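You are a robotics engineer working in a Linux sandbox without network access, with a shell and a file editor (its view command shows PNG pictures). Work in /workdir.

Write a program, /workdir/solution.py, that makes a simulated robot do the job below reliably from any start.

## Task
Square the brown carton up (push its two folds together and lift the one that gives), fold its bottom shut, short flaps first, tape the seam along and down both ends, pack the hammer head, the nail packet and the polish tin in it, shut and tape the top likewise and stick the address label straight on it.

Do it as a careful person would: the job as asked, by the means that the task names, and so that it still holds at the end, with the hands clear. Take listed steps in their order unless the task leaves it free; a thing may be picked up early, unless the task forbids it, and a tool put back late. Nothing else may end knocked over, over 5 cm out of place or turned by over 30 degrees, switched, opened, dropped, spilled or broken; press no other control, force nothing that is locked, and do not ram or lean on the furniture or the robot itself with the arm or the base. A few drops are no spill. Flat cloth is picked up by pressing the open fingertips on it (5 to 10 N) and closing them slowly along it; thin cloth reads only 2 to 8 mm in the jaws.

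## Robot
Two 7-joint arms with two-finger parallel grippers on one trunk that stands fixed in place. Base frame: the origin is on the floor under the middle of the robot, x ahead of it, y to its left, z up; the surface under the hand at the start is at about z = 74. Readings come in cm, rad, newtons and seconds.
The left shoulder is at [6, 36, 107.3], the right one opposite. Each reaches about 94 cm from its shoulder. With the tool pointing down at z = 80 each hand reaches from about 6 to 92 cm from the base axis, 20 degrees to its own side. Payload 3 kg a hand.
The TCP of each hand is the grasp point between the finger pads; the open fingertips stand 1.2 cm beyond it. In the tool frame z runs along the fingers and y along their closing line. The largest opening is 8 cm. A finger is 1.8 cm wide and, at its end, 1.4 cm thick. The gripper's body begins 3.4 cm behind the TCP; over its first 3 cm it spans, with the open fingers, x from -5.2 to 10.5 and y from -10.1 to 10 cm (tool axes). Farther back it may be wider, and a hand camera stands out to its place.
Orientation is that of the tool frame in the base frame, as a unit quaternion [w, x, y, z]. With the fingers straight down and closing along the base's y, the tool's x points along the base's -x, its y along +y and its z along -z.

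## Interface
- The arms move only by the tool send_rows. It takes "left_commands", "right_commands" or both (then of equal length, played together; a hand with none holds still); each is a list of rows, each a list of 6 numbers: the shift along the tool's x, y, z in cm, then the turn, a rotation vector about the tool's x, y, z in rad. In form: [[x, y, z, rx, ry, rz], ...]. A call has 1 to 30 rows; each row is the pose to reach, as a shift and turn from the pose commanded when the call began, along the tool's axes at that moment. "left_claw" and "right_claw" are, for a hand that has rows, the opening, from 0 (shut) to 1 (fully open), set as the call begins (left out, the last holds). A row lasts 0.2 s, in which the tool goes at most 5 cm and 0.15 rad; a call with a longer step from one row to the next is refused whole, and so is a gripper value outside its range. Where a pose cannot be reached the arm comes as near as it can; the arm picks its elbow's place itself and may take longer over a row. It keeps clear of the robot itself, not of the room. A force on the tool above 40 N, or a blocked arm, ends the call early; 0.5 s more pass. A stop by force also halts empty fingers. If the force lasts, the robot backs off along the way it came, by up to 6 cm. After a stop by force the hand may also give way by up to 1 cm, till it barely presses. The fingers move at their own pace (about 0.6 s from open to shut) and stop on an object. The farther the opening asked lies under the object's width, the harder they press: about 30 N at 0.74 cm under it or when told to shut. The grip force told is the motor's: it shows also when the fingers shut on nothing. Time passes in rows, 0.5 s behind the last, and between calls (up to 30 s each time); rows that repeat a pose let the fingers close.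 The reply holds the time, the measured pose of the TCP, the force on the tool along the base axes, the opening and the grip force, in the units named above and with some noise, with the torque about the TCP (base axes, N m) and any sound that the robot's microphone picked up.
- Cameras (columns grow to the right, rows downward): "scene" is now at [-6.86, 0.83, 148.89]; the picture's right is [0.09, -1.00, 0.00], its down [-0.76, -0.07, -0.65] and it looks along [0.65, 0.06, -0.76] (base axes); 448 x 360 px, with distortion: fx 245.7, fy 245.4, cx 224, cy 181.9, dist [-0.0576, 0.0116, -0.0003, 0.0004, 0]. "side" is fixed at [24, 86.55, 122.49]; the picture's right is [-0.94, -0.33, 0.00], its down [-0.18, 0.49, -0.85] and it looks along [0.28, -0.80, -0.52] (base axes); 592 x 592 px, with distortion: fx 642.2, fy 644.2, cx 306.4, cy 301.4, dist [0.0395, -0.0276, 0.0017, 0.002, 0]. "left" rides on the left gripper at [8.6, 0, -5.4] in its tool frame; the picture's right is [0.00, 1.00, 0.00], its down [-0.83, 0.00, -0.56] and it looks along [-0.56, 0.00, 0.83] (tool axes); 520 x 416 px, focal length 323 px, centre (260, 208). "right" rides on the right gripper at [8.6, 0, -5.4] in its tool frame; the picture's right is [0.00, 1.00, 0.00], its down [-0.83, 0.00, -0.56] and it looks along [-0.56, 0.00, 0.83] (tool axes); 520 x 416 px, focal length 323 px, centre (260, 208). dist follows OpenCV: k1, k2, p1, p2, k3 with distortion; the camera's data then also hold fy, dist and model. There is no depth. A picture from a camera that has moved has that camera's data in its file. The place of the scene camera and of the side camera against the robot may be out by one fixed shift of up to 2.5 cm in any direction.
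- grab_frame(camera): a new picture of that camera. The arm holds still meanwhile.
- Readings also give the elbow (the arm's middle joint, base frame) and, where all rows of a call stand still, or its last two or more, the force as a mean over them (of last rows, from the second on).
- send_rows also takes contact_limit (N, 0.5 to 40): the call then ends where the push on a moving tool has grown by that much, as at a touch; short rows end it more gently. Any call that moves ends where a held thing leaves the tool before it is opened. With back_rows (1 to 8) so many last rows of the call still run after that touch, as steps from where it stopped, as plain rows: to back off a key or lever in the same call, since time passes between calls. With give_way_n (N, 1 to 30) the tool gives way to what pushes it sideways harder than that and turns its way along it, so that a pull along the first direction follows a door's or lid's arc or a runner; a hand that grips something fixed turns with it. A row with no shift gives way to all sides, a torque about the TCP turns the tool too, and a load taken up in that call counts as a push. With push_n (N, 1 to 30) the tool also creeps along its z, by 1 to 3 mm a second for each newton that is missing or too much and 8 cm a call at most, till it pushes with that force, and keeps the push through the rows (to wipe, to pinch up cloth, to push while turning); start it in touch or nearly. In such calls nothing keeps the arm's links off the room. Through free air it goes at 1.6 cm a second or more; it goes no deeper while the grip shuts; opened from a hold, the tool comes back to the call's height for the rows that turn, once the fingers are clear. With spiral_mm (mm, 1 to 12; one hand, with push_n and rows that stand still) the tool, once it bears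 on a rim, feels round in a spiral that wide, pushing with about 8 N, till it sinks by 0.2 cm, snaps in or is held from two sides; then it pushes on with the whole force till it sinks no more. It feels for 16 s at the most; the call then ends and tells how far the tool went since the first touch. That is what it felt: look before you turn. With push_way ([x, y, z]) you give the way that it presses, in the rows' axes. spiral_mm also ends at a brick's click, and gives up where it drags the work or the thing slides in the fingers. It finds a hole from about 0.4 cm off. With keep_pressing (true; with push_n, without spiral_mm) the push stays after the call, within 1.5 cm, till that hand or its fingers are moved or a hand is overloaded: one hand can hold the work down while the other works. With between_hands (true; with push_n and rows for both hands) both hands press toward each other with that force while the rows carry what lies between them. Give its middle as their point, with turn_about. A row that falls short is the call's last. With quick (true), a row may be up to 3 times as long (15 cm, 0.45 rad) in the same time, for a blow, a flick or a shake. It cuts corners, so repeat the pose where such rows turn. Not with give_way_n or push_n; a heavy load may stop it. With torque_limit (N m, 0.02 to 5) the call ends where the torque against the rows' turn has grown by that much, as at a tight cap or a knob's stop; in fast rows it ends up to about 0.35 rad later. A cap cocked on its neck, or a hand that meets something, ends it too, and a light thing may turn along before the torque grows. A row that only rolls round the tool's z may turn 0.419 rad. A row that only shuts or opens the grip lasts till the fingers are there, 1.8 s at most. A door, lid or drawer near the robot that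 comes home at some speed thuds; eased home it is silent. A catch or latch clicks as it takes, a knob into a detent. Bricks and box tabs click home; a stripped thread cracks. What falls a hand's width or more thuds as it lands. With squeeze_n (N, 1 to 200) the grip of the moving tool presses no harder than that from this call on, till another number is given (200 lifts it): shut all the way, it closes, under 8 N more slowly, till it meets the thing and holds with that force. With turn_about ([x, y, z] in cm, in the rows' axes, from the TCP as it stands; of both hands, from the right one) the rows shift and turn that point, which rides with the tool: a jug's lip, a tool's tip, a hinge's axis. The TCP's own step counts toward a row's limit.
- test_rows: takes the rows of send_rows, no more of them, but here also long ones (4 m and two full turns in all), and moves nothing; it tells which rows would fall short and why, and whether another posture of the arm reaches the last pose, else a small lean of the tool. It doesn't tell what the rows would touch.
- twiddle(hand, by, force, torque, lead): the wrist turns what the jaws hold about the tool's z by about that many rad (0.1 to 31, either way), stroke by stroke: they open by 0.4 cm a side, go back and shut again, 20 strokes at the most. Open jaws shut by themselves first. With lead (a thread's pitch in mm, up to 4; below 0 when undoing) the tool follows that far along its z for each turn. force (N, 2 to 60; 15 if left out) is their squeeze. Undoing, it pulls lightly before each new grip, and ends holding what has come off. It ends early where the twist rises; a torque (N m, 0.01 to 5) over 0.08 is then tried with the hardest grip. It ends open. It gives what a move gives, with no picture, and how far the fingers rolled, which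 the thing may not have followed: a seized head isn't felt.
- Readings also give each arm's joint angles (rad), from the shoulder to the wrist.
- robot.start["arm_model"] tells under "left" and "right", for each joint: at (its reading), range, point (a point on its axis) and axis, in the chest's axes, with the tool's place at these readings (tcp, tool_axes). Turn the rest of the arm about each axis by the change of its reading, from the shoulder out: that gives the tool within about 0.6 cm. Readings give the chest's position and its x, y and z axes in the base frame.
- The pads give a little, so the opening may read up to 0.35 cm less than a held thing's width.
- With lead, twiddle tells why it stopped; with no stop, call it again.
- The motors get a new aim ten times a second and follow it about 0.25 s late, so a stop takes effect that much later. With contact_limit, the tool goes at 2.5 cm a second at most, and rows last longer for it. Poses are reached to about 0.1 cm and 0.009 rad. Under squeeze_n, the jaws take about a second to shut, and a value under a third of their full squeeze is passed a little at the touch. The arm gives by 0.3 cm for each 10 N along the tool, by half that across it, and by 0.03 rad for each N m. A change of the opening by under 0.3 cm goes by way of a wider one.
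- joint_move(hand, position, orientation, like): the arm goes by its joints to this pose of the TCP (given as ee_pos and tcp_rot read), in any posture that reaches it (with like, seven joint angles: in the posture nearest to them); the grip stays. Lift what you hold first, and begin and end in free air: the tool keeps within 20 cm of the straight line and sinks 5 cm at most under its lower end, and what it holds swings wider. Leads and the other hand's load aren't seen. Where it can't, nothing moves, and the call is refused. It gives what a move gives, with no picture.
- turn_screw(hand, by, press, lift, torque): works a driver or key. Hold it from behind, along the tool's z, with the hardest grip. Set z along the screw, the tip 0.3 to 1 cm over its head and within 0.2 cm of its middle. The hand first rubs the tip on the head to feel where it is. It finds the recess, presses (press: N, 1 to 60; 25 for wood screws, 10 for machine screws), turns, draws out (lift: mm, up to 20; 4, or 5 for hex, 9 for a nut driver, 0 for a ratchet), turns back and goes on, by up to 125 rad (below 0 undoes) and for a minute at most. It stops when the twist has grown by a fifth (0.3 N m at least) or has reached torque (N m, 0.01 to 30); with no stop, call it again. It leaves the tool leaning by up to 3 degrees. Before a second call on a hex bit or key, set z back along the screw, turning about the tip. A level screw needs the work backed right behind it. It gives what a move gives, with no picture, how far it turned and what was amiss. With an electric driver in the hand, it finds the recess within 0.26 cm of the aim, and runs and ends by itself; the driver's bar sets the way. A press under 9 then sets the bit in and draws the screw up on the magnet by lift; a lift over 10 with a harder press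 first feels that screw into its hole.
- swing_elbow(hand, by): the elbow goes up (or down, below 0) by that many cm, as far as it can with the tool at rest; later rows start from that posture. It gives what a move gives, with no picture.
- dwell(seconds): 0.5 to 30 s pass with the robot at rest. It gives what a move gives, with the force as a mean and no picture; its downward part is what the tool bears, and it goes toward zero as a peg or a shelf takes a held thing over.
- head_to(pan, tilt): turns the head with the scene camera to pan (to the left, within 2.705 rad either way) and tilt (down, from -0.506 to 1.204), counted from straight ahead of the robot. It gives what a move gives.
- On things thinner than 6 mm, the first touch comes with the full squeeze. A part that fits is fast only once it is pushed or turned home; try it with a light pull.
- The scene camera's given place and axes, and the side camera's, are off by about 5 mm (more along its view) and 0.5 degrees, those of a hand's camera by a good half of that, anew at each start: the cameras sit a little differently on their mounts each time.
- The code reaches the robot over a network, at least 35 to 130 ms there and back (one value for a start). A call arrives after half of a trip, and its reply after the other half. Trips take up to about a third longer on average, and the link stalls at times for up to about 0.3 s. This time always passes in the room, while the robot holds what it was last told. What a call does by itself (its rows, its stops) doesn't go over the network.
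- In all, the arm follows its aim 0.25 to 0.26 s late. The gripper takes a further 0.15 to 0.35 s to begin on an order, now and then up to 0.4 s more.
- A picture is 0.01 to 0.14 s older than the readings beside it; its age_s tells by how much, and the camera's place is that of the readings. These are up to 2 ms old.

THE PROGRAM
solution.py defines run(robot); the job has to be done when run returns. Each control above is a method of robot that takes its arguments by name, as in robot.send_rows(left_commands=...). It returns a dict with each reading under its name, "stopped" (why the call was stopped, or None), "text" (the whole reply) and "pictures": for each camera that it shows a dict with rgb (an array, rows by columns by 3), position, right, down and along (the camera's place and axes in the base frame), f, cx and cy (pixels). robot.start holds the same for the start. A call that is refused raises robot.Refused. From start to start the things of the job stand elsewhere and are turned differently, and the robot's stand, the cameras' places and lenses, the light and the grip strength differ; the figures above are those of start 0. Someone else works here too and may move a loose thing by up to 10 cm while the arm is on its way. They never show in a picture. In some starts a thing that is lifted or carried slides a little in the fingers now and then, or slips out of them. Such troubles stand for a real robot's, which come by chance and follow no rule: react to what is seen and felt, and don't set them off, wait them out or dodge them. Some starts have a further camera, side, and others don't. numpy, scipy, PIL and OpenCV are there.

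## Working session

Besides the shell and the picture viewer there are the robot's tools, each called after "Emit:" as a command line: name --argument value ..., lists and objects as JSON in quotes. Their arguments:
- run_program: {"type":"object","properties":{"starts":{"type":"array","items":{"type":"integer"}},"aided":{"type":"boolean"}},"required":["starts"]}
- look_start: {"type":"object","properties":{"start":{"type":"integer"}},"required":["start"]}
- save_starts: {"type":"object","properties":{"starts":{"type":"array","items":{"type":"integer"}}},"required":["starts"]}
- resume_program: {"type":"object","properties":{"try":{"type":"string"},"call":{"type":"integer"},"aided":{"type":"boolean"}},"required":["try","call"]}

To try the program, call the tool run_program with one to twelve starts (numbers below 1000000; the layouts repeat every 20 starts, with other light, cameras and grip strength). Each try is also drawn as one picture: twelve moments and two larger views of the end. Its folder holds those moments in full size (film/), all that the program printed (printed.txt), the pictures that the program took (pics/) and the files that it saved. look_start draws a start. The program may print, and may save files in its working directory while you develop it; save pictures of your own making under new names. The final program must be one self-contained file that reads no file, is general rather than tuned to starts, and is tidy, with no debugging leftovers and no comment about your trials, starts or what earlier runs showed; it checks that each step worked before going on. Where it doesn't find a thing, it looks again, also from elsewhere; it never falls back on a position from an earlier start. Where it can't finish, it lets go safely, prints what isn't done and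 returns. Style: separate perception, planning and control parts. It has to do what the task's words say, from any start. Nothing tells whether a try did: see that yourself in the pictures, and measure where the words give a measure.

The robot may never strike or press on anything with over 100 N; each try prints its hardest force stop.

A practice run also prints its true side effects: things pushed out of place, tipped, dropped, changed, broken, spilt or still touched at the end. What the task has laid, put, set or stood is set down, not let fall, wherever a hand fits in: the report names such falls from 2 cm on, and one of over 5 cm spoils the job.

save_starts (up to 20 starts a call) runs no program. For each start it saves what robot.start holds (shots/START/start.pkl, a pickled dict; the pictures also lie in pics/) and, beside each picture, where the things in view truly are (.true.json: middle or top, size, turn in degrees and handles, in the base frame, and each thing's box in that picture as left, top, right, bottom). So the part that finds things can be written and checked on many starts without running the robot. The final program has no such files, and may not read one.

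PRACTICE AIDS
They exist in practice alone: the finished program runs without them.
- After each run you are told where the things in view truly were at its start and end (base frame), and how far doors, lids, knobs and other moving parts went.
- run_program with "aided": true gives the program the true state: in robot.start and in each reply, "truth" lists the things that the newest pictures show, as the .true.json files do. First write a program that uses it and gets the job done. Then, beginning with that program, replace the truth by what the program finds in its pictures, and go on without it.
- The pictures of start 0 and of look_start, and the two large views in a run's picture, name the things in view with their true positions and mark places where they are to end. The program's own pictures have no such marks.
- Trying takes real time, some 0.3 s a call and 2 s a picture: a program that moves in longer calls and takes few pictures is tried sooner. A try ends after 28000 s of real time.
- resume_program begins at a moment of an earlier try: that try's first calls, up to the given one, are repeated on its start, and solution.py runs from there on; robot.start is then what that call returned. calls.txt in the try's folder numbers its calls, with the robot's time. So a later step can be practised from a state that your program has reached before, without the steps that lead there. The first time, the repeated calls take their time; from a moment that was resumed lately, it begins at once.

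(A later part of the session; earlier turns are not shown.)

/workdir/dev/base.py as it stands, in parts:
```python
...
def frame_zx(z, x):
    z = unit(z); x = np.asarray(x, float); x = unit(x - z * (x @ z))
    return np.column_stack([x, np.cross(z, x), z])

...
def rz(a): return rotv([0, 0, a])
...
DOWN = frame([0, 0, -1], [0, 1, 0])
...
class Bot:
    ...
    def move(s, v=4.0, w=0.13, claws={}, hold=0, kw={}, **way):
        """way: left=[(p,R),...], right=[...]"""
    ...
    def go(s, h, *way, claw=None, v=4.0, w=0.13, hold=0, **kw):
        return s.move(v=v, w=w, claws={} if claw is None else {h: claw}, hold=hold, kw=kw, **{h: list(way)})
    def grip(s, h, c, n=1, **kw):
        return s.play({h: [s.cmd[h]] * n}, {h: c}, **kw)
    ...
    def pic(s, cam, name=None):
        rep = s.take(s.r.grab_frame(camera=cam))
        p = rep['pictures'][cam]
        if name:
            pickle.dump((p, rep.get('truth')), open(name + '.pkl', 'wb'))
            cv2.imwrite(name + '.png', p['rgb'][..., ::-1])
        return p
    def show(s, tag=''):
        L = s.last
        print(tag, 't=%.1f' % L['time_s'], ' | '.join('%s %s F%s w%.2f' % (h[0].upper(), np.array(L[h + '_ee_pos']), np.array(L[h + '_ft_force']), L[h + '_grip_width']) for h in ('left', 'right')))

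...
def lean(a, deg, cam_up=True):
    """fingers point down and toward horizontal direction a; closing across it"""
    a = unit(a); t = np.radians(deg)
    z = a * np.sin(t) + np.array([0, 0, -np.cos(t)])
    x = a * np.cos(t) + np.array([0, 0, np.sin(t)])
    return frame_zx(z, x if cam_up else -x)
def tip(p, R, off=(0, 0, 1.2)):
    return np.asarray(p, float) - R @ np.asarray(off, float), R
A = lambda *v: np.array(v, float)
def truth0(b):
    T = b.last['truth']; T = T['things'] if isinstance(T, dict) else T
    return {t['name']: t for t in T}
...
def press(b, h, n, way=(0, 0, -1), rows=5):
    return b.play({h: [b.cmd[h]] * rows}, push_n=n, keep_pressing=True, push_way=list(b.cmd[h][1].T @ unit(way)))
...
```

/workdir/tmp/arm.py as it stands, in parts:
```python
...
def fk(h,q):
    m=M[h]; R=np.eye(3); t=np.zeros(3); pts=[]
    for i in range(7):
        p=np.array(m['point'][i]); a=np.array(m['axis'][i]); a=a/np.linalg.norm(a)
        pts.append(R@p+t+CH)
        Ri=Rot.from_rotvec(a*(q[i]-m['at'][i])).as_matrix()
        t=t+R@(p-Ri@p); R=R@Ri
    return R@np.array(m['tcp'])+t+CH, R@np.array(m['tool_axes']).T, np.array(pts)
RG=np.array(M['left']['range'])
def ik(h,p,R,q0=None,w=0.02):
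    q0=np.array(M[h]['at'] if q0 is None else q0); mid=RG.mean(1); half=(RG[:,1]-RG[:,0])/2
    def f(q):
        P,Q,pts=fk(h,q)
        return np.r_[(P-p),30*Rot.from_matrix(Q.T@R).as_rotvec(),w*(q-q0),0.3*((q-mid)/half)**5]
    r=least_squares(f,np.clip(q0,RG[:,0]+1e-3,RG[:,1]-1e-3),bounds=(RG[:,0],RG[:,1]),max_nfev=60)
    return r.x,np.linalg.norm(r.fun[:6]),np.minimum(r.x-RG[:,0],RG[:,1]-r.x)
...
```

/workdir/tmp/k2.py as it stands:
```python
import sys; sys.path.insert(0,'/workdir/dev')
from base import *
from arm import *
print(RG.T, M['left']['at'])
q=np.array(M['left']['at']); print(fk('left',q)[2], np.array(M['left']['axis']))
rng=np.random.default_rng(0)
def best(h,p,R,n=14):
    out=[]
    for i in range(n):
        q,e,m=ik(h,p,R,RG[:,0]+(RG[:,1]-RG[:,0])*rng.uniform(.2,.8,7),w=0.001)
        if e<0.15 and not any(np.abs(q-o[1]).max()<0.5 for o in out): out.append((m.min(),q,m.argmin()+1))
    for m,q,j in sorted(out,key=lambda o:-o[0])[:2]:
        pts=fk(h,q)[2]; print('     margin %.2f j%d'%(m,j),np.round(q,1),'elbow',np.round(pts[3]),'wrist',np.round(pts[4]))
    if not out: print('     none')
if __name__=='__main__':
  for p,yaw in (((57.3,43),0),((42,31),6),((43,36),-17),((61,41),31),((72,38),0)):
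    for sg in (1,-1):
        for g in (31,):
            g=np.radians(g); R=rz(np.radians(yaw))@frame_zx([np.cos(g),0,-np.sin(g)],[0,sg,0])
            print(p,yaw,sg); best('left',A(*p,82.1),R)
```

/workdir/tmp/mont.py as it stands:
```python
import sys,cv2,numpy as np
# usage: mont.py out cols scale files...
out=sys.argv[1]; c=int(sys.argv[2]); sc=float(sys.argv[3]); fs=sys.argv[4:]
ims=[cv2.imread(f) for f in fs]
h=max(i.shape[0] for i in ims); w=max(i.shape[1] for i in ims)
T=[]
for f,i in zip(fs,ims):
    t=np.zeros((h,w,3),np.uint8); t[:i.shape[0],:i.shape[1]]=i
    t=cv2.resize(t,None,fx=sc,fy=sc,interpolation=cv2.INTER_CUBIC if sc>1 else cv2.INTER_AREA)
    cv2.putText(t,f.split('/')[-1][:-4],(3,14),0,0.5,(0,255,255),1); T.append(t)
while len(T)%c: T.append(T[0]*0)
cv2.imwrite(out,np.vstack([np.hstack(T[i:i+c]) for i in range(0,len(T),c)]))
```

View /workdir/tmp/m.png

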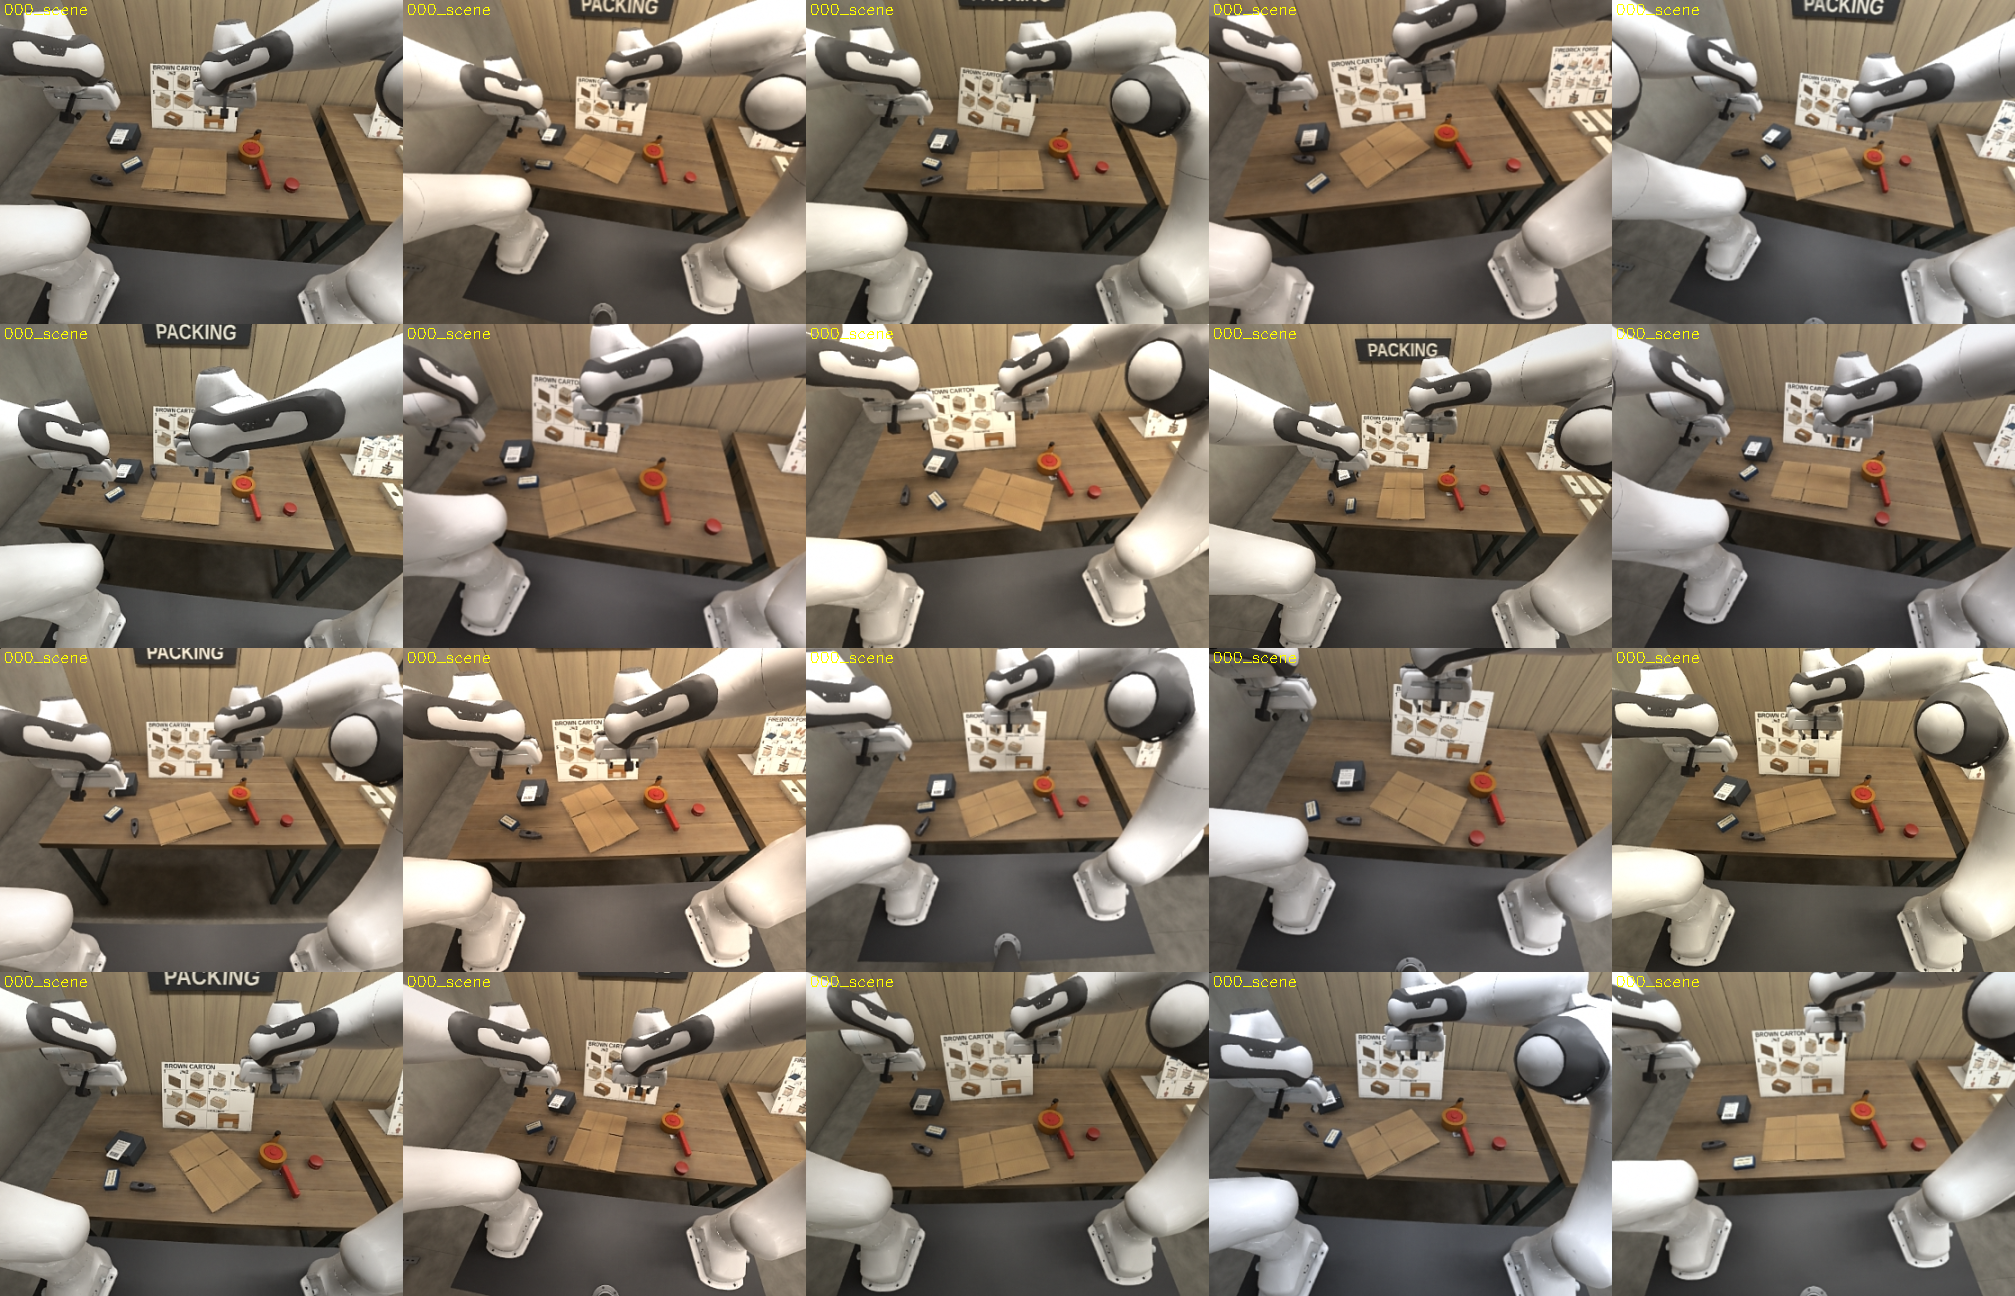

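```bash
cd /workdir; tail -5 runs/038_start0/calls.txt | cut -c1-200; cat runs/038_start0/printed.txt; ls runs/038_start0; python3 tmp/k2.py | head -8; cd tmp;  python3 mont.py m.png 3 1 ../runs/038_start0/a0.png ../runs/038_start0/a1.png ../runs/038_start0/b1.png ../runs/038_start0/b3.png ../runs/038_start0/b6.png ../runs/038_start0/b10.png
```

```text
282 617.7 s grab_frame
283 620.3 s send_rows
284 620.5 s grab_frame
285 623.5 s send_rows
286 623.7 s grab_frame
[-1.9  1.2  1.4  2.6 -2.5  0.6 -0.2]
[-1.8  1.3  1.2  2.6 -2.8  0.7 -0.2]
at t=611.3 L [57.4 42.9 82.2] F[-0.1  0.4  0.2] w2.78 | R [58.  27.  87.8] F[-0.2  0.  -0.3] w7.98
shut t=613.5 L [57.2 42.9 82.9] F[-1.5  0.8 17.9] w0.28 | R [58.  27.  87.8] F[ 0.3  0.  -0.3] w7.98
(0, 0, 1) t=615.4 L [57.5 42.9 83.3] F[ 3.6 -1.5  3.4] w0.04 | R [58.  27.1 87.8] F[ 0.  -0.3  0. ] w7.98
{'name': 'address label', 'centre': [61.7, 43.0, 82.4], 'size': [5.8, 9.0, 0.0], 'yaw': -90.0, 'tilt': 0, 'foot_top_z': [81.5, 83.3]}
(0, 0, 3) t=617.5 L [57.3 43.  85.2] F[-0.3  0.1 -1.5] w0.04 | R [58.  27.1 87.8] F[ 0.5 -0.2  0.4] w7.98
{'name': 'address label', 'centre': [61.4, 43.0, 83.4], 'size': [5.8, 9.0, 0.0], 'yaw': -90.0, 'tilt': 23, 'foot_top_z': [81.5, 85.3]}
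(0, 0, 6) t=620.3 L [57.3 43.  88.2] F[-0.8  0.7 -1. ] w0.04 | R [58.  27.1 87.8] F[-0.3  0.3  0. ] w7.98
{'name': 'address label', 'centre': [60.6, 43.0, 85.2], 'size': [5.8, 9.0, 0.0], 'yaw': -90.0, 'tilt': 44, 'foot_top_z': [82.1, 88.3]}
(0, 0, 10) t=623.5 L [57.3 43.  92.3] F[-0.5 -0.2 -0.7] w0.04 | R [58.  27.1 87.8] F[-0.5 -0.4 -0.2] w7.98
{'name': 'address label', 'centre': [60.7, 43.0, 89.2], 'size': [5.8, 9.0, 0.0], 'yaw': -90.0, 'tilt': 44, 'foot_top_z': [86.2, 92.3]}
a0.pkl
a0.png
a1.pkl
a1.png
b1.pkl
b1.png
b10.pkl
b10.png
b3.pkl
b3.png
b6.pkl
b6.png
calls.txt
film
film.png
pics
printed.txt
solution.py
[[-2.9 -1.7 -2.9  0.1 -2.9 -0.6 -3.6]
 [ 2.9  1.7  2.9  3.   2.9  3.1  2.1]] [-0.10193, -0.52377, 0.03927, 2.60647, 0.02269, 1.05872, -0.07889]
[[  6.   36.  107.3]
 [  6.   36.  107.3]
 [ -9.7  34.4 134.7]
 [ -2.6  34.8 138.8]
 [ 34.8  37.6 127.2]
 [ 34.8  37.6 127.2]
```

View /workdir/tmp/m.png

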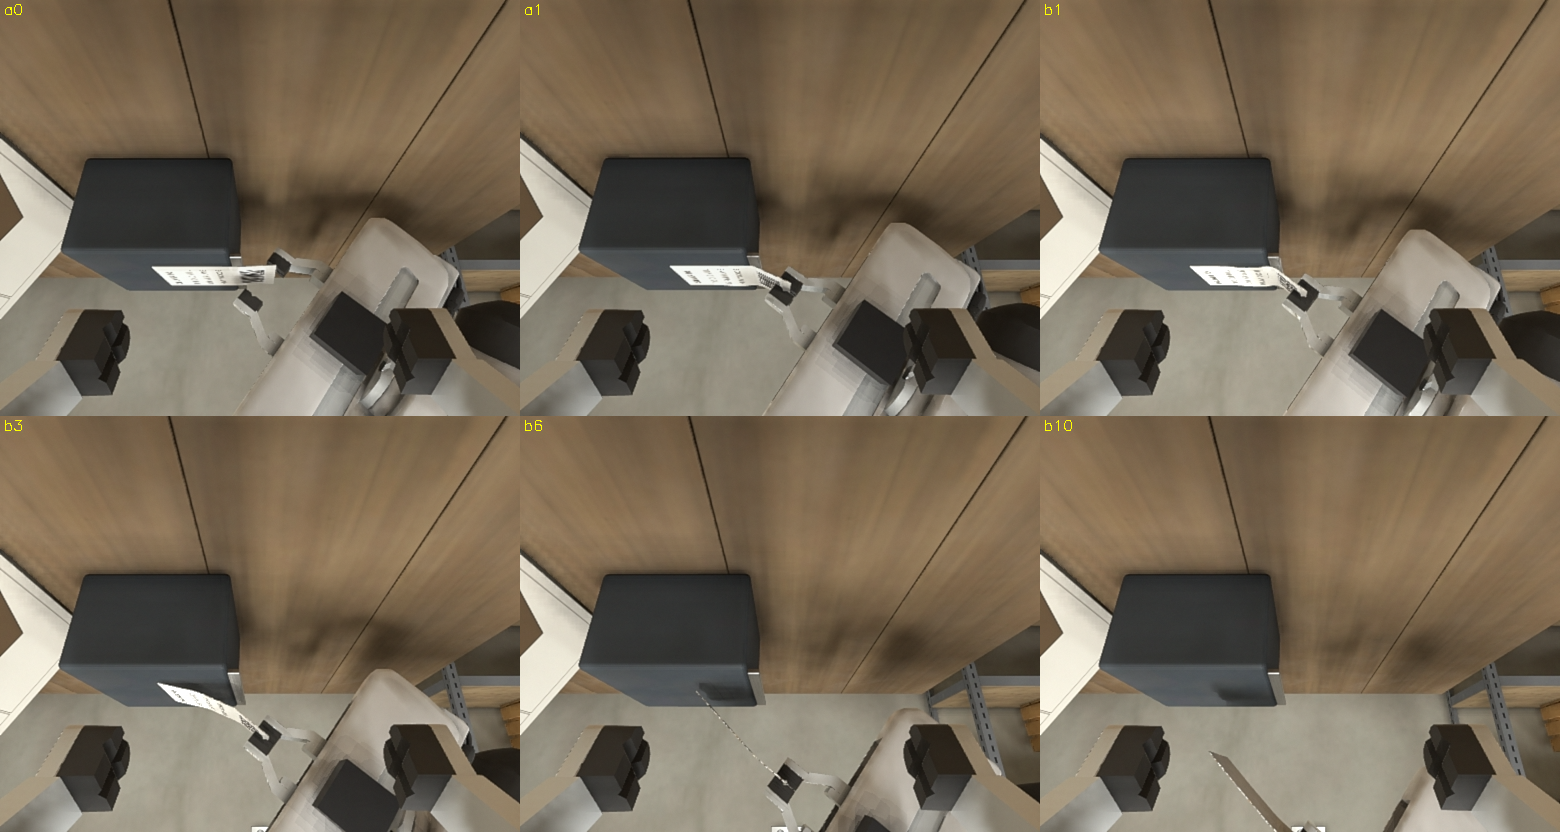

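```bash
cd /workdir/tmp; cat > k3.py <<'E'
from k2 import *
def LR(yaw,g,be,sg):
    g=np.radians(g); be=np.radians(be); f=A(np.cos(g),0,-np.sin(g)); y=A(0,1,0)
    return rz(np.radians(yaw))@frame_zx(f*np.cos(be)-y*np.sin(be), sg*(y*np.cos(be)+f*np.sin(be)))
for be in (25,45):
  for sg in (1,-1):
    print('=== beta',be,'sg',sg)
    for p,yaw,g,z in (((42,31),6,40,82.2),((43,36),-17,40,82.2),((53,25),-20,40,82.2),((61,41),31,40,82.2),((49,48),11,40,82.2),((75,38),4,40,82.2),((45,11),0,50,85.5),((43,0),0,50,85.5)):
        print(p,yaw,end=''); 
        out=[]
        for i in range(8):
            q,e,m=ik('left',A(*p,z),LR(yaw,g,be,sg),RG[:,0]+(RG[:,1]-RG[:,0])*rng.uniform(.2,.8,7),w=0.001)
            if e<0.15 and fk('left',q)[2][3,2]>105: out.append((m.min(),q,m.argmin()+1))
        if out:
            m,q,j=max(out,key=lambda o:o[0]); pts=fk('left',q)[2]; print('  margin %.2f j%d'%(m,j),np.round(q,1),'elbow',np.round(pts[3]),'wrist',np.round(pts[4]))
        else: print(' none')
E
time python3 k3.py | tail -36
```

```text
=== beta 25 sg 1
(42, 31) 6  margin 0.16 j5 [-1.3  0.3  1.2  2.9  2.7  0.7  1.7] elbow [ 17.  46. 137.] wrist [ 32.  38. 101.]
(43, 36) -17  margin 0.39 j4 [-1.8  1.2  0.8  2.7 -2.  -0.  -1.3] elbow [  4.  68. 114.] wrist [28. 52. 87.]
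(53, 25) -20  margin 0.34 j2 [ 1.7 -1.4 -2.1  2.4 -2.3  0.1 -0.7] elbow [ 18.  66. 109.] wrist [43. 44. 88.]
(61, 41) 31  margin 0.05 j5 [-1.6  1.3  1.2  2.4 -2.8  0.7  0.3] elbow [ 14.  67. 112.] wrist [44. 50. 94.]
(49, 48) 11  margin 0.47 j5 [-1.7  0.8  1.2  2.5  2.4  0.2  1.5] elbow [ 10.  62. 127.] wrist [ 39.  56. 101.]
(75, 38) 4  margin 0.46 j5 [-0.9  1.1  1.   1.6  2.4 -0.1  1.6] elbow [ 31.  55. 117.] wrist [ 66.  46. 101.]
(45, 11) 0  margin 0.31 j5 [-0.9 -1.1  1.8  2.7  2.6  0.8 -2.8] elbow [ -5.   8. 121.] wrist [ 28.  12. 100.]
(43, 0) 0  margin 0.38 j5 [-0.5  0.7  1.2  2.5 -2.5  0.6  0.9] elbow [ 29.  41. 130.] wrist [ 38.  13. 103.]
=== beta 25 sg -1
(42, 31) 6  margin 0.17 j4 [-1.2  0.2  1.1  2.9  2.7  0.7 -1.4] elbow [ 17.  44. 137.] wrist [ 32.  37. 101.]
(43, 36) -17  margin 0.28 j4 [-1.5  0.4  1.2  2.8  1.8  0.5 -1.1] elbow [ 15.  52. 134.] wrist [ 35.  44. 101.]
(53, 25) -20  margin 0.58 j4 [-0.8  0.5  0.9  2.5  2.1  0.5 -1.1] elbow [ 24.  46. 132.] wrist [ 45.  34. 101.]
(61, 41) 31  margin 0.08 j5 [ 1.2  1.  -1.1  2.4  2.8  0.8 -0.1] elbow [ 23.  12. 121.] wrist [46. 33. 97.]
(49, 48) 11  margin 0.45 j4 [-1.2  0.4  0.8  2.6  2.2  0.6 -1.1] elbow [ 17.  50. 135.] wrist [ 38.  51. 101.]
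(75, 38) 4  margin 0.82 j5 [-0.5  0.8  0.5  1.8  2.   0.3 -0.8] elbow [ 32.  45. 125.] wrist [ 62.  40. 101.]
(45, 11) 0  margin 0.30 j5 [-0.9 -1.   1.8  2.7  2.6  0.7  0.3] elbow [ -4.   9. 123.] wrist [ 29.  12. 101.]
(43, 0) 0  margin 0.39 j5 [-0.6  0.9  1.2  2.5 -2.5  0.7 -2.4] elbow [ 31.  45. 126.] wrist [ 37.  14. 102.]
=== beta 45 sg 1
(42, 31) 6  margin 0.36 j4 [-1.7  1.1  1.2  2.7  2.3  0.1  1.4] elbow [  9.  67. 118.] wrist [36. 46. 97.]
(43, 36) -17  margin 0.28 j4 [-2.   1.3  1.   2.8 -0.5  0.4 -2.7] elbow [  0.  68. 113.] wrist [29. 50. 92.]
(53, 25) -20  margin 0.44 j2 [ 1.7 -1.3 -2.   2.6 -0.1  0.1 -2.8] elbow [ 18.  66. 112.] wrist [39. 39. 93.]
(61, 41) 31  margin 0.31 j5 [-1.3  0.9  1.   2.2  2.6  0.3  1.6] elbow [ 20.  61. 123.] wrist [49. 51. 98.]
(49, 48) 11  margin 0.37 j4 [-2.   1.3  1.   2.7 -0.4  0.1 -2.6] elbow [ -2.  68. 112.] wrist [29. 54. 92.]
(75, 38) 4  margin 0.40 j2 [-1.1  1.3  1.1  1.9  0.3  0.1 -2.9] elbow [ 26.  61. 112.] wrist [57. 45. 94.]
(45, 11) 0  margin 0.31 j4 [ 2.   0.8 -1.3  2.7  2.5  1.2 -3.2] elbow [  5.  11. 129.] wrist [ 32.  19. 102.]
(43, 0) 0  margin 0.16 j5 [ 2.1  0.8 -1.2  2.6  2.7  0.9 -3. ] elbow [ -1.  11. 127.] wrist [ 29.   8. 101.]
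=== beta 45 sg -1
(42, 31) 6  margin 0.32 j4 [ 1.5 -1.  -1.9  2.7  2.1  0.2 -1.5] elbow [ 11.  64. 123.] wrist [35. 45. 98.]
(43, 36) -17  margin 0.39 j4 [ 0.2  0.4 -0.6  2.6  1.5  1.3 -0.8] elbow [ 24.  37. 135.] wrist [36. 49. 99.]
(53, 25) -20  margin 0.62 j4 [-0.4  0.4  0.4  2.4  1.6  0.9 -0.7] elbow [ 26.  41. 133.] wrist [46. 38. 99.]
(61, 41) 31  margin 0.46 j5 [-0.7  0.5  0.5  2.3  2.4  0.7 -1. ] elbow [ 25.  47. 132.] wrist [47. 46. 99.]
(49, 48) 11  margin 0.51 j4 [-1.2  0.4  0.7  2.5  1.6  0.8 -0.8] elbow [ 17.  53. 133.] wrist [37. 56. 99.]
(75, 38) 4  margin 0.97 j2 [-0.4  0.8  0.2  1.8  1.6  0.8 -0.4] elbow [ 32.  44. 125.] wrist [61. 46. 98.]
(45, 11) 0  margin 0.41 j4 [ 0.1  0.2  0.4  2.6  2.4  0.7 -0.7] elbow [ 19.  32. 137.] wrist [ 37.  21. 104.]
(43, 0) 0  margin 0.18 j5 [ 1.8  0.5 -1.   2.5  2.7  0.8 -0.2] elbow [  8.  16. 133.] wrist [ 31.   9. 103.]
real	0m26.447s
user	0m26.464s
sys	0m0.140s
```

```bash
cd /workdir; cat > dev/e29.py <<'E'
def run(robot):
    b = Bot(robot); C = A(52.0, 7.5, 0); Z = 83.75; ey = A(0, 1, 0)
    b.go('right', ([56, 0, 102], DOWN), ([62, 22, 92], rz(-np.pi / 2) @ DOWN), claw=1)
    def LR(g, be=50):
        g = np.radians(g); be = np.radians(be); f = A(np.cos(g), 0, -np.sin(g))
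        return frame_zx(f * np.cos(be) - ey * np.sin(be), -(ey * np.cos(be) + f * np.sin(be))), f
    R, f = LR(42); P = A(56.8 + 2.2, 43 + 1.2, 81.5) - 2.16 * f
    b.go('left', (P + [-4, 2, 12], R), claw=0.45, hold=1); print(np.array(b.last['left_joint angles']))
    b.go('left', (P + [-3, 0, 0], R), hold=1); b.pic('left', 'a0')
    b.go('left', (P, R), v=1, hold=2); b.show('at'); b.pic('left', 'a1'); print(np.array(b.last['left_joint angles']))
    b.grip('left', 0, 5); b.show('shut'); b.pic('left', 'a2')
    b.go('left', (P + [0.3, 0, 2], R), (P + [1.5, 0, 5], R), (P + [2, 0, 10], R), v=0.5, hold=2); b.show('up'); b.pic('left', 'a3'); print(truth0(b).get('address label'))
    R, f = LR(45); E = C + A(4.5, 3.7 + 1.2, Z); T = E - 9 * LR(49)[1]
    b.move(left=[(P + [0, 0, 14], R), (T + [0, 0, 4], R), (T + [0, 0, 1], R)], right=[([62, -5, 100], DOWN), ([62, -5, 100], DOWN), ([62, -5, 100], DOWN)], claws=dict(right=0), hold=2)
    b.pic('left', 'b0'); b.pic('side', 's0'); print(truth0(b).get('address label'), np.array(b.last['left_joint angles']))
    for i, (dx, dz, g) in enumerate(((6.3, 5.8, 45), (7.2, 4.5, 45), (7.8, 3.5, 45))):
        b.go('left', (E + [-dx, 0, dz], LR(g)[0]), v=0.4, hold=2); b.show(i); b.pic('side', 's%d' % (i + 1)); print(truth0(b).get('address label'))
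    RR = lean([-0.6, 0.8, 0], 30, True)
    Q = C + A(3, 3.7, Z)
    b.go('right', tip(Q + [2, -2, 6], RR), tip(Q + [0, 0, 1], RR), v=2); press(b, 'right', 6); b.show('pressed'); b.pic('side', 's4'); print(truth0(b).get('address label'))
    b.grip('left', 0.2, 4); b.pic('left', 'b1'); b.show('open')
    p = b.cmd['left'][0]
    for i, d in enumerate(((-1, 0.5, 0), (-2.5, 1.5, 0), (-4, 4, 1))):
        b.go('left', (p + d, None), v=0.4, hold=2); b.show(d); b.pic('left', 'b%d' % (i + 2)); print(truth0(b).get('address label'))
    b.pic('side', 's5')
E
cat dev/base.py dev/e29.py > solution.py
```

```text
(no output)
```

Emit:
resume_program --try "036_start0" --call 271 --aided true

```text
start 0: the program ran to its end; ended at 643 s after 31 calls; force stops 0; side effects: order label is still touched; picture: runs/039_start0/film.png
truly, at the start (base frame, cm): brown carton middle [51.0, 19.0, 74.2], turned -90.0 degrees; hammer head middle [41.1, 45.2, 75.5], turned -103.0 degrees; brown carton inside top [47.0, 19.0, 81.3], turned -90.0 degrees; nail packet middle [50.7, 35.5, 75.4], turned -49.0 degrees; polish tin middle [45.3, -30.5, 75.6], turned -61.0 degrees; address label middle [61.3, 43.0, 81.5], turned -90.0 degrees; brown carton back top flap middle [59.1, 5.0, 75.1], turned to 0.0 degrees (shut 90.0, open 0.0); brown carton back wall middle [51.0, 5.0, 75.1], turned to 178.0 degrees (shut 90.0, open 0.0); red tape gun middle [57.4, -16.6, 76.9], turned 10.0 degrees; brown carton back bottom flap middle [42.9, 5.0, 75.1], turned to 0.0 degrees (shut 90.0, open 0.0); brown carton front top flap middle [59.1, 19.0, 74.2], turned to 0.0 degrees (shut 90.0, open 0.0); brown carton left top flap middle [58.7, 22.0, 74.8], turned to 0.0 degrees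 (shut 90.0, open 0.0); brown carton left wall middle [51.0, 22.0, 74.8], turned to 2.0 degrees (shut 90.0, open 0.0); brown carton left bottom flap middle [43.3, 22.0, 74.8], turned to 0.0 degrees (shut 90.0, open 0.0); brown carton front bottom flap middle [42.9, 19.0, 74.2], turned to 0.0 degrees (shut 90.0, open 0.0); label feeder middle [65.1, 43.0, 77.7], turned -90.0 degrees
truly, at the end (base frame, cm): brown carton middle [52.2, 0.4, 78.7], turned -180.0 degrees; address label middle [52.0, 11.6, 83.5], turned -86.0 degrees; brown carton back top flap middle [51.7, 11.2, 83.3], turned to 90.2 degrees (shut 90.0, open 0.0); brown carton left top flap middle [58.6, 7.5, 82.9], turned to 89.9 degrees (shut 90.0, open 0.0); brown carton front top flap middle [52.2, 4.0, 83.3], turned to 90.1 degrees (shut 90.0, open 0.0); brown carton back wall middle [51.7, 14.8, 78.7], turned to 92.1 degrees (shut 90.0, open 0.0); brown carton left wall middle [62.2, 7.6, 78.7], turned to 87.9 degrees (shut 90.0, open 0.0); brown carton right top flap middle [45.4, 7.7, 82.9], turned to 89.9 degrees (shut 90.0, open 0.0); brown carton back bottom flap middle [51.7, 11.2, 74.2], turned to 90.0 degrees (shut 90.0, open 0.0); brown carton right wall middle [41.8, 7.6, 78.7], turned to 87.9 degrees (shut 90.0, open 0.0); brown carton right bottom flap middle [45.4, 7.7, 74.5], turned to 89.7 degrees (shut 90.0, open 0.0); red tape gun middle [58.3, -16.3, 76.9], turned 10.0 degrees; leaflet middle [84.8, 25.7, 87.3], turned -89.0 degrees; label feeder middle [65.1, 43.0, 77.7], turned -90.0 degrees
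truly, parts that move: brown carton back top flap turns from 90 (shut) to 0 (open) degrees: 0 at the start, 0 to 90.3 on the way, 90.2 at the end; brown carton back wall turns from 90 (shut) to 0 (open) degrees: 178 at the start, 92.1 to 178 on the way, 92.1 at the end; brown carton back bottom flap turns from 90 (shut) to 0 (open) degrees: 0 at the start, 0 to 90 on the way, 90 at the end; brown carton front top flap turns from 90 (shut) to 0 (open) degrees: 0 at the start, 0 to 90.2 on the way, 90.1 at the end; brown carton left top flap turns from 90 (shut) to 0 (open) degrees: 0 at the start, 0 to 90 on the way, 89.9 at the end; brown carton left wall turns from 90 (shut) to 0 (open) degrees: 2 at the start, 2 to 87.9 on the way, 87.9 at the end; brown carton left bottom flap turns from 90 (shut) to 0 (open) degrees: 0 at the start, 0 to 0 on the way, 0 at the end; brown carton front bottom flap turns from 90 (shut) to 0 (open) degrees: 0 at the start, 0 to 0 on the way, 0 at the end
 would meet the other arm; short by 1.9 cm and 0.122 rad)']
[-2.5 -0.4  1.9  2.4  1.5  1.5 -0.4]
at t=608.9 L [57.5 44.1 83. ] F[ 0.  -0.9 -0.6] w3.60 | R [60.6 16.9 94.2] F[ 0.  -0.4 -0.8] w7.98
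[-2.6 -0.8  2.1  2.3  1.9  1.7 -0.5]
shut t=611.1 L [57.3 44.2 83.6] F[-9.1 -0.6 19. ] w0.09 | R [60.5 16.9 94.3] F[ 0.3  0.1 -0.2] w7.98
up t=616.9 L [59.4 44.1 93. ] F[ 0.  -0.8  0.7] w0.03 | R [60.6 16.9 94.2] F[0.  0.2 0.6] w7.98
{'name': 'address label', 'centre': [62.9, 43.1, 89.4], 'size': [5.8, 9.0, 0.0], 'yaw': -90.0, 'tilt': 48, 'foot_top_z': [86.2, 92.7]}
{'name': 'address label', 'centre': [53.9, 11.2, 87.8], 'size': [5.8, 9.0, 0.0], 'yaw': -90.0, 'tilt': 50, 'foot_top_z': [84.3, 91.2]} [-1.3 -0.5  1.7  2.6  2.3  1.1 -0.2]
0 t=624.7 L [50.2 12.3 89.5] F[-0.6  0.   0.1] w0.03 | R [ 62.   -5.  100.1] F[-0.3 -0.3  0.6] w0.00
{'name': 'address label', 'centre': [54.1, 11.2, 86.3], 'size': [5.8, 9.0, 0.0], 'yaw': -89.0, 'tilt': 39, 'foot_top_z': [83.4, 89.2]}
1 t=626.7 L [49.3 12.4 88.2] F[-0.1 -0.9 -0.8] w0.03 | R [ 61.9  -5.  100.1] F[ 0.2 -0.5 -0.1] w0.00
{'name': 'address label', 'centre': [53.5, 11.2, 85.7], 'size': [5.8, 9.0, 0.0], 'yaw': -89.0, 'tilt': 28, 'foot_top_z': [83.4, 87.9]}
2 t=628.6 L [48.7 12.4 87.2] F[0.6 0.3 0.4] w0.03 | R [ 62.   -5.  100.1] F[0.8 0.4 0.2] w0.00
{'name': 'address label', 'centre': [53.0, 11.2, 85.2], 'size': [5.8, 9.0, 0.0], 'yaw': -89.0, 'tilt': 20, 'foot_top_z': [83.4, 86.9]}
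pressed t=633.4 L [48.5 12.7 87.1] F[-6.3  8.4 -6.9] w0.03 | R [55.9 10.3 86.1] F[ 6.7 -8.1  5.7] w0.00
{'name': 'address label', 'centre': [52.9, 11.6, 85.1], 'size': [5.8, 9.0, 0.0], 'yaw': -87.0, 'tilt': 19, 'foot_top_z': [83.5, 86.8]}
open t=635.5 L [48.5 12.7 87.1] F[-7.5  6.4 -6.2] w1.64 | R [55.9 10.3 86.1] F[ 6.9 -7.7  5.8] w0.00
(-1, 0.5, 0) t=637.3 L [47.6 13.  87.2] F[-2.4  3.3 -2.4] w1.64 | R [55.5 10.5 85.6] F[ 2.3 -3.1  0.9] w0.00
{'name': 'address label', 'centre': [52.2, 11.6, 84.7], 'size': [5.8, 9.0, 0.0], 'yaw': -86.0, 'tilt': 17, 'foot_top_z': [83.5, 85.9]}
(-2.5, 1.5, 0) t=639.5 L [46.2 13.8 87.2] F[0.6 0.2 0.1] w1.64 | R [55.3 10.7 85. ] F[-1.5  0.1  4.5] w0.00
{'name': 'address label', 'centre': [52.0, 11.6, 83.5], 'size': [5.8, 9.0, 0.0], 'yaw': -86.0, 'tilt': 0, 'foot_top_z': [83.5, 83.5]}
(-4, 4, 1) t=642.3 L [44.7 16.4 88.3] F[0.1 0.2 0.3] w1.64 | R [55.3 10.7 85. ] F[-4. -1.  7.] w0.00
{'name': 'address label', 'centre': [52.0, 11.6, 83.5], 'size': [5.8, 9.0, 0.0], 'yaw': -86.0, 'tilt': 0, 'foot_top_z': [83.5, 83.5]}
```

```bash
cd /workdir/tmp; R=../runs/039_start0; python3 mont.py m.png 4 0.9 $R/a0.png $R/a1.png $R/a2.png $R/a3.png $R/b0.png $R/b1.png $R/b2.png $R/b4.png $R/s0.png $R/s3.png $R/s4.png $R/s5.png
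```

```text
(no output)
```

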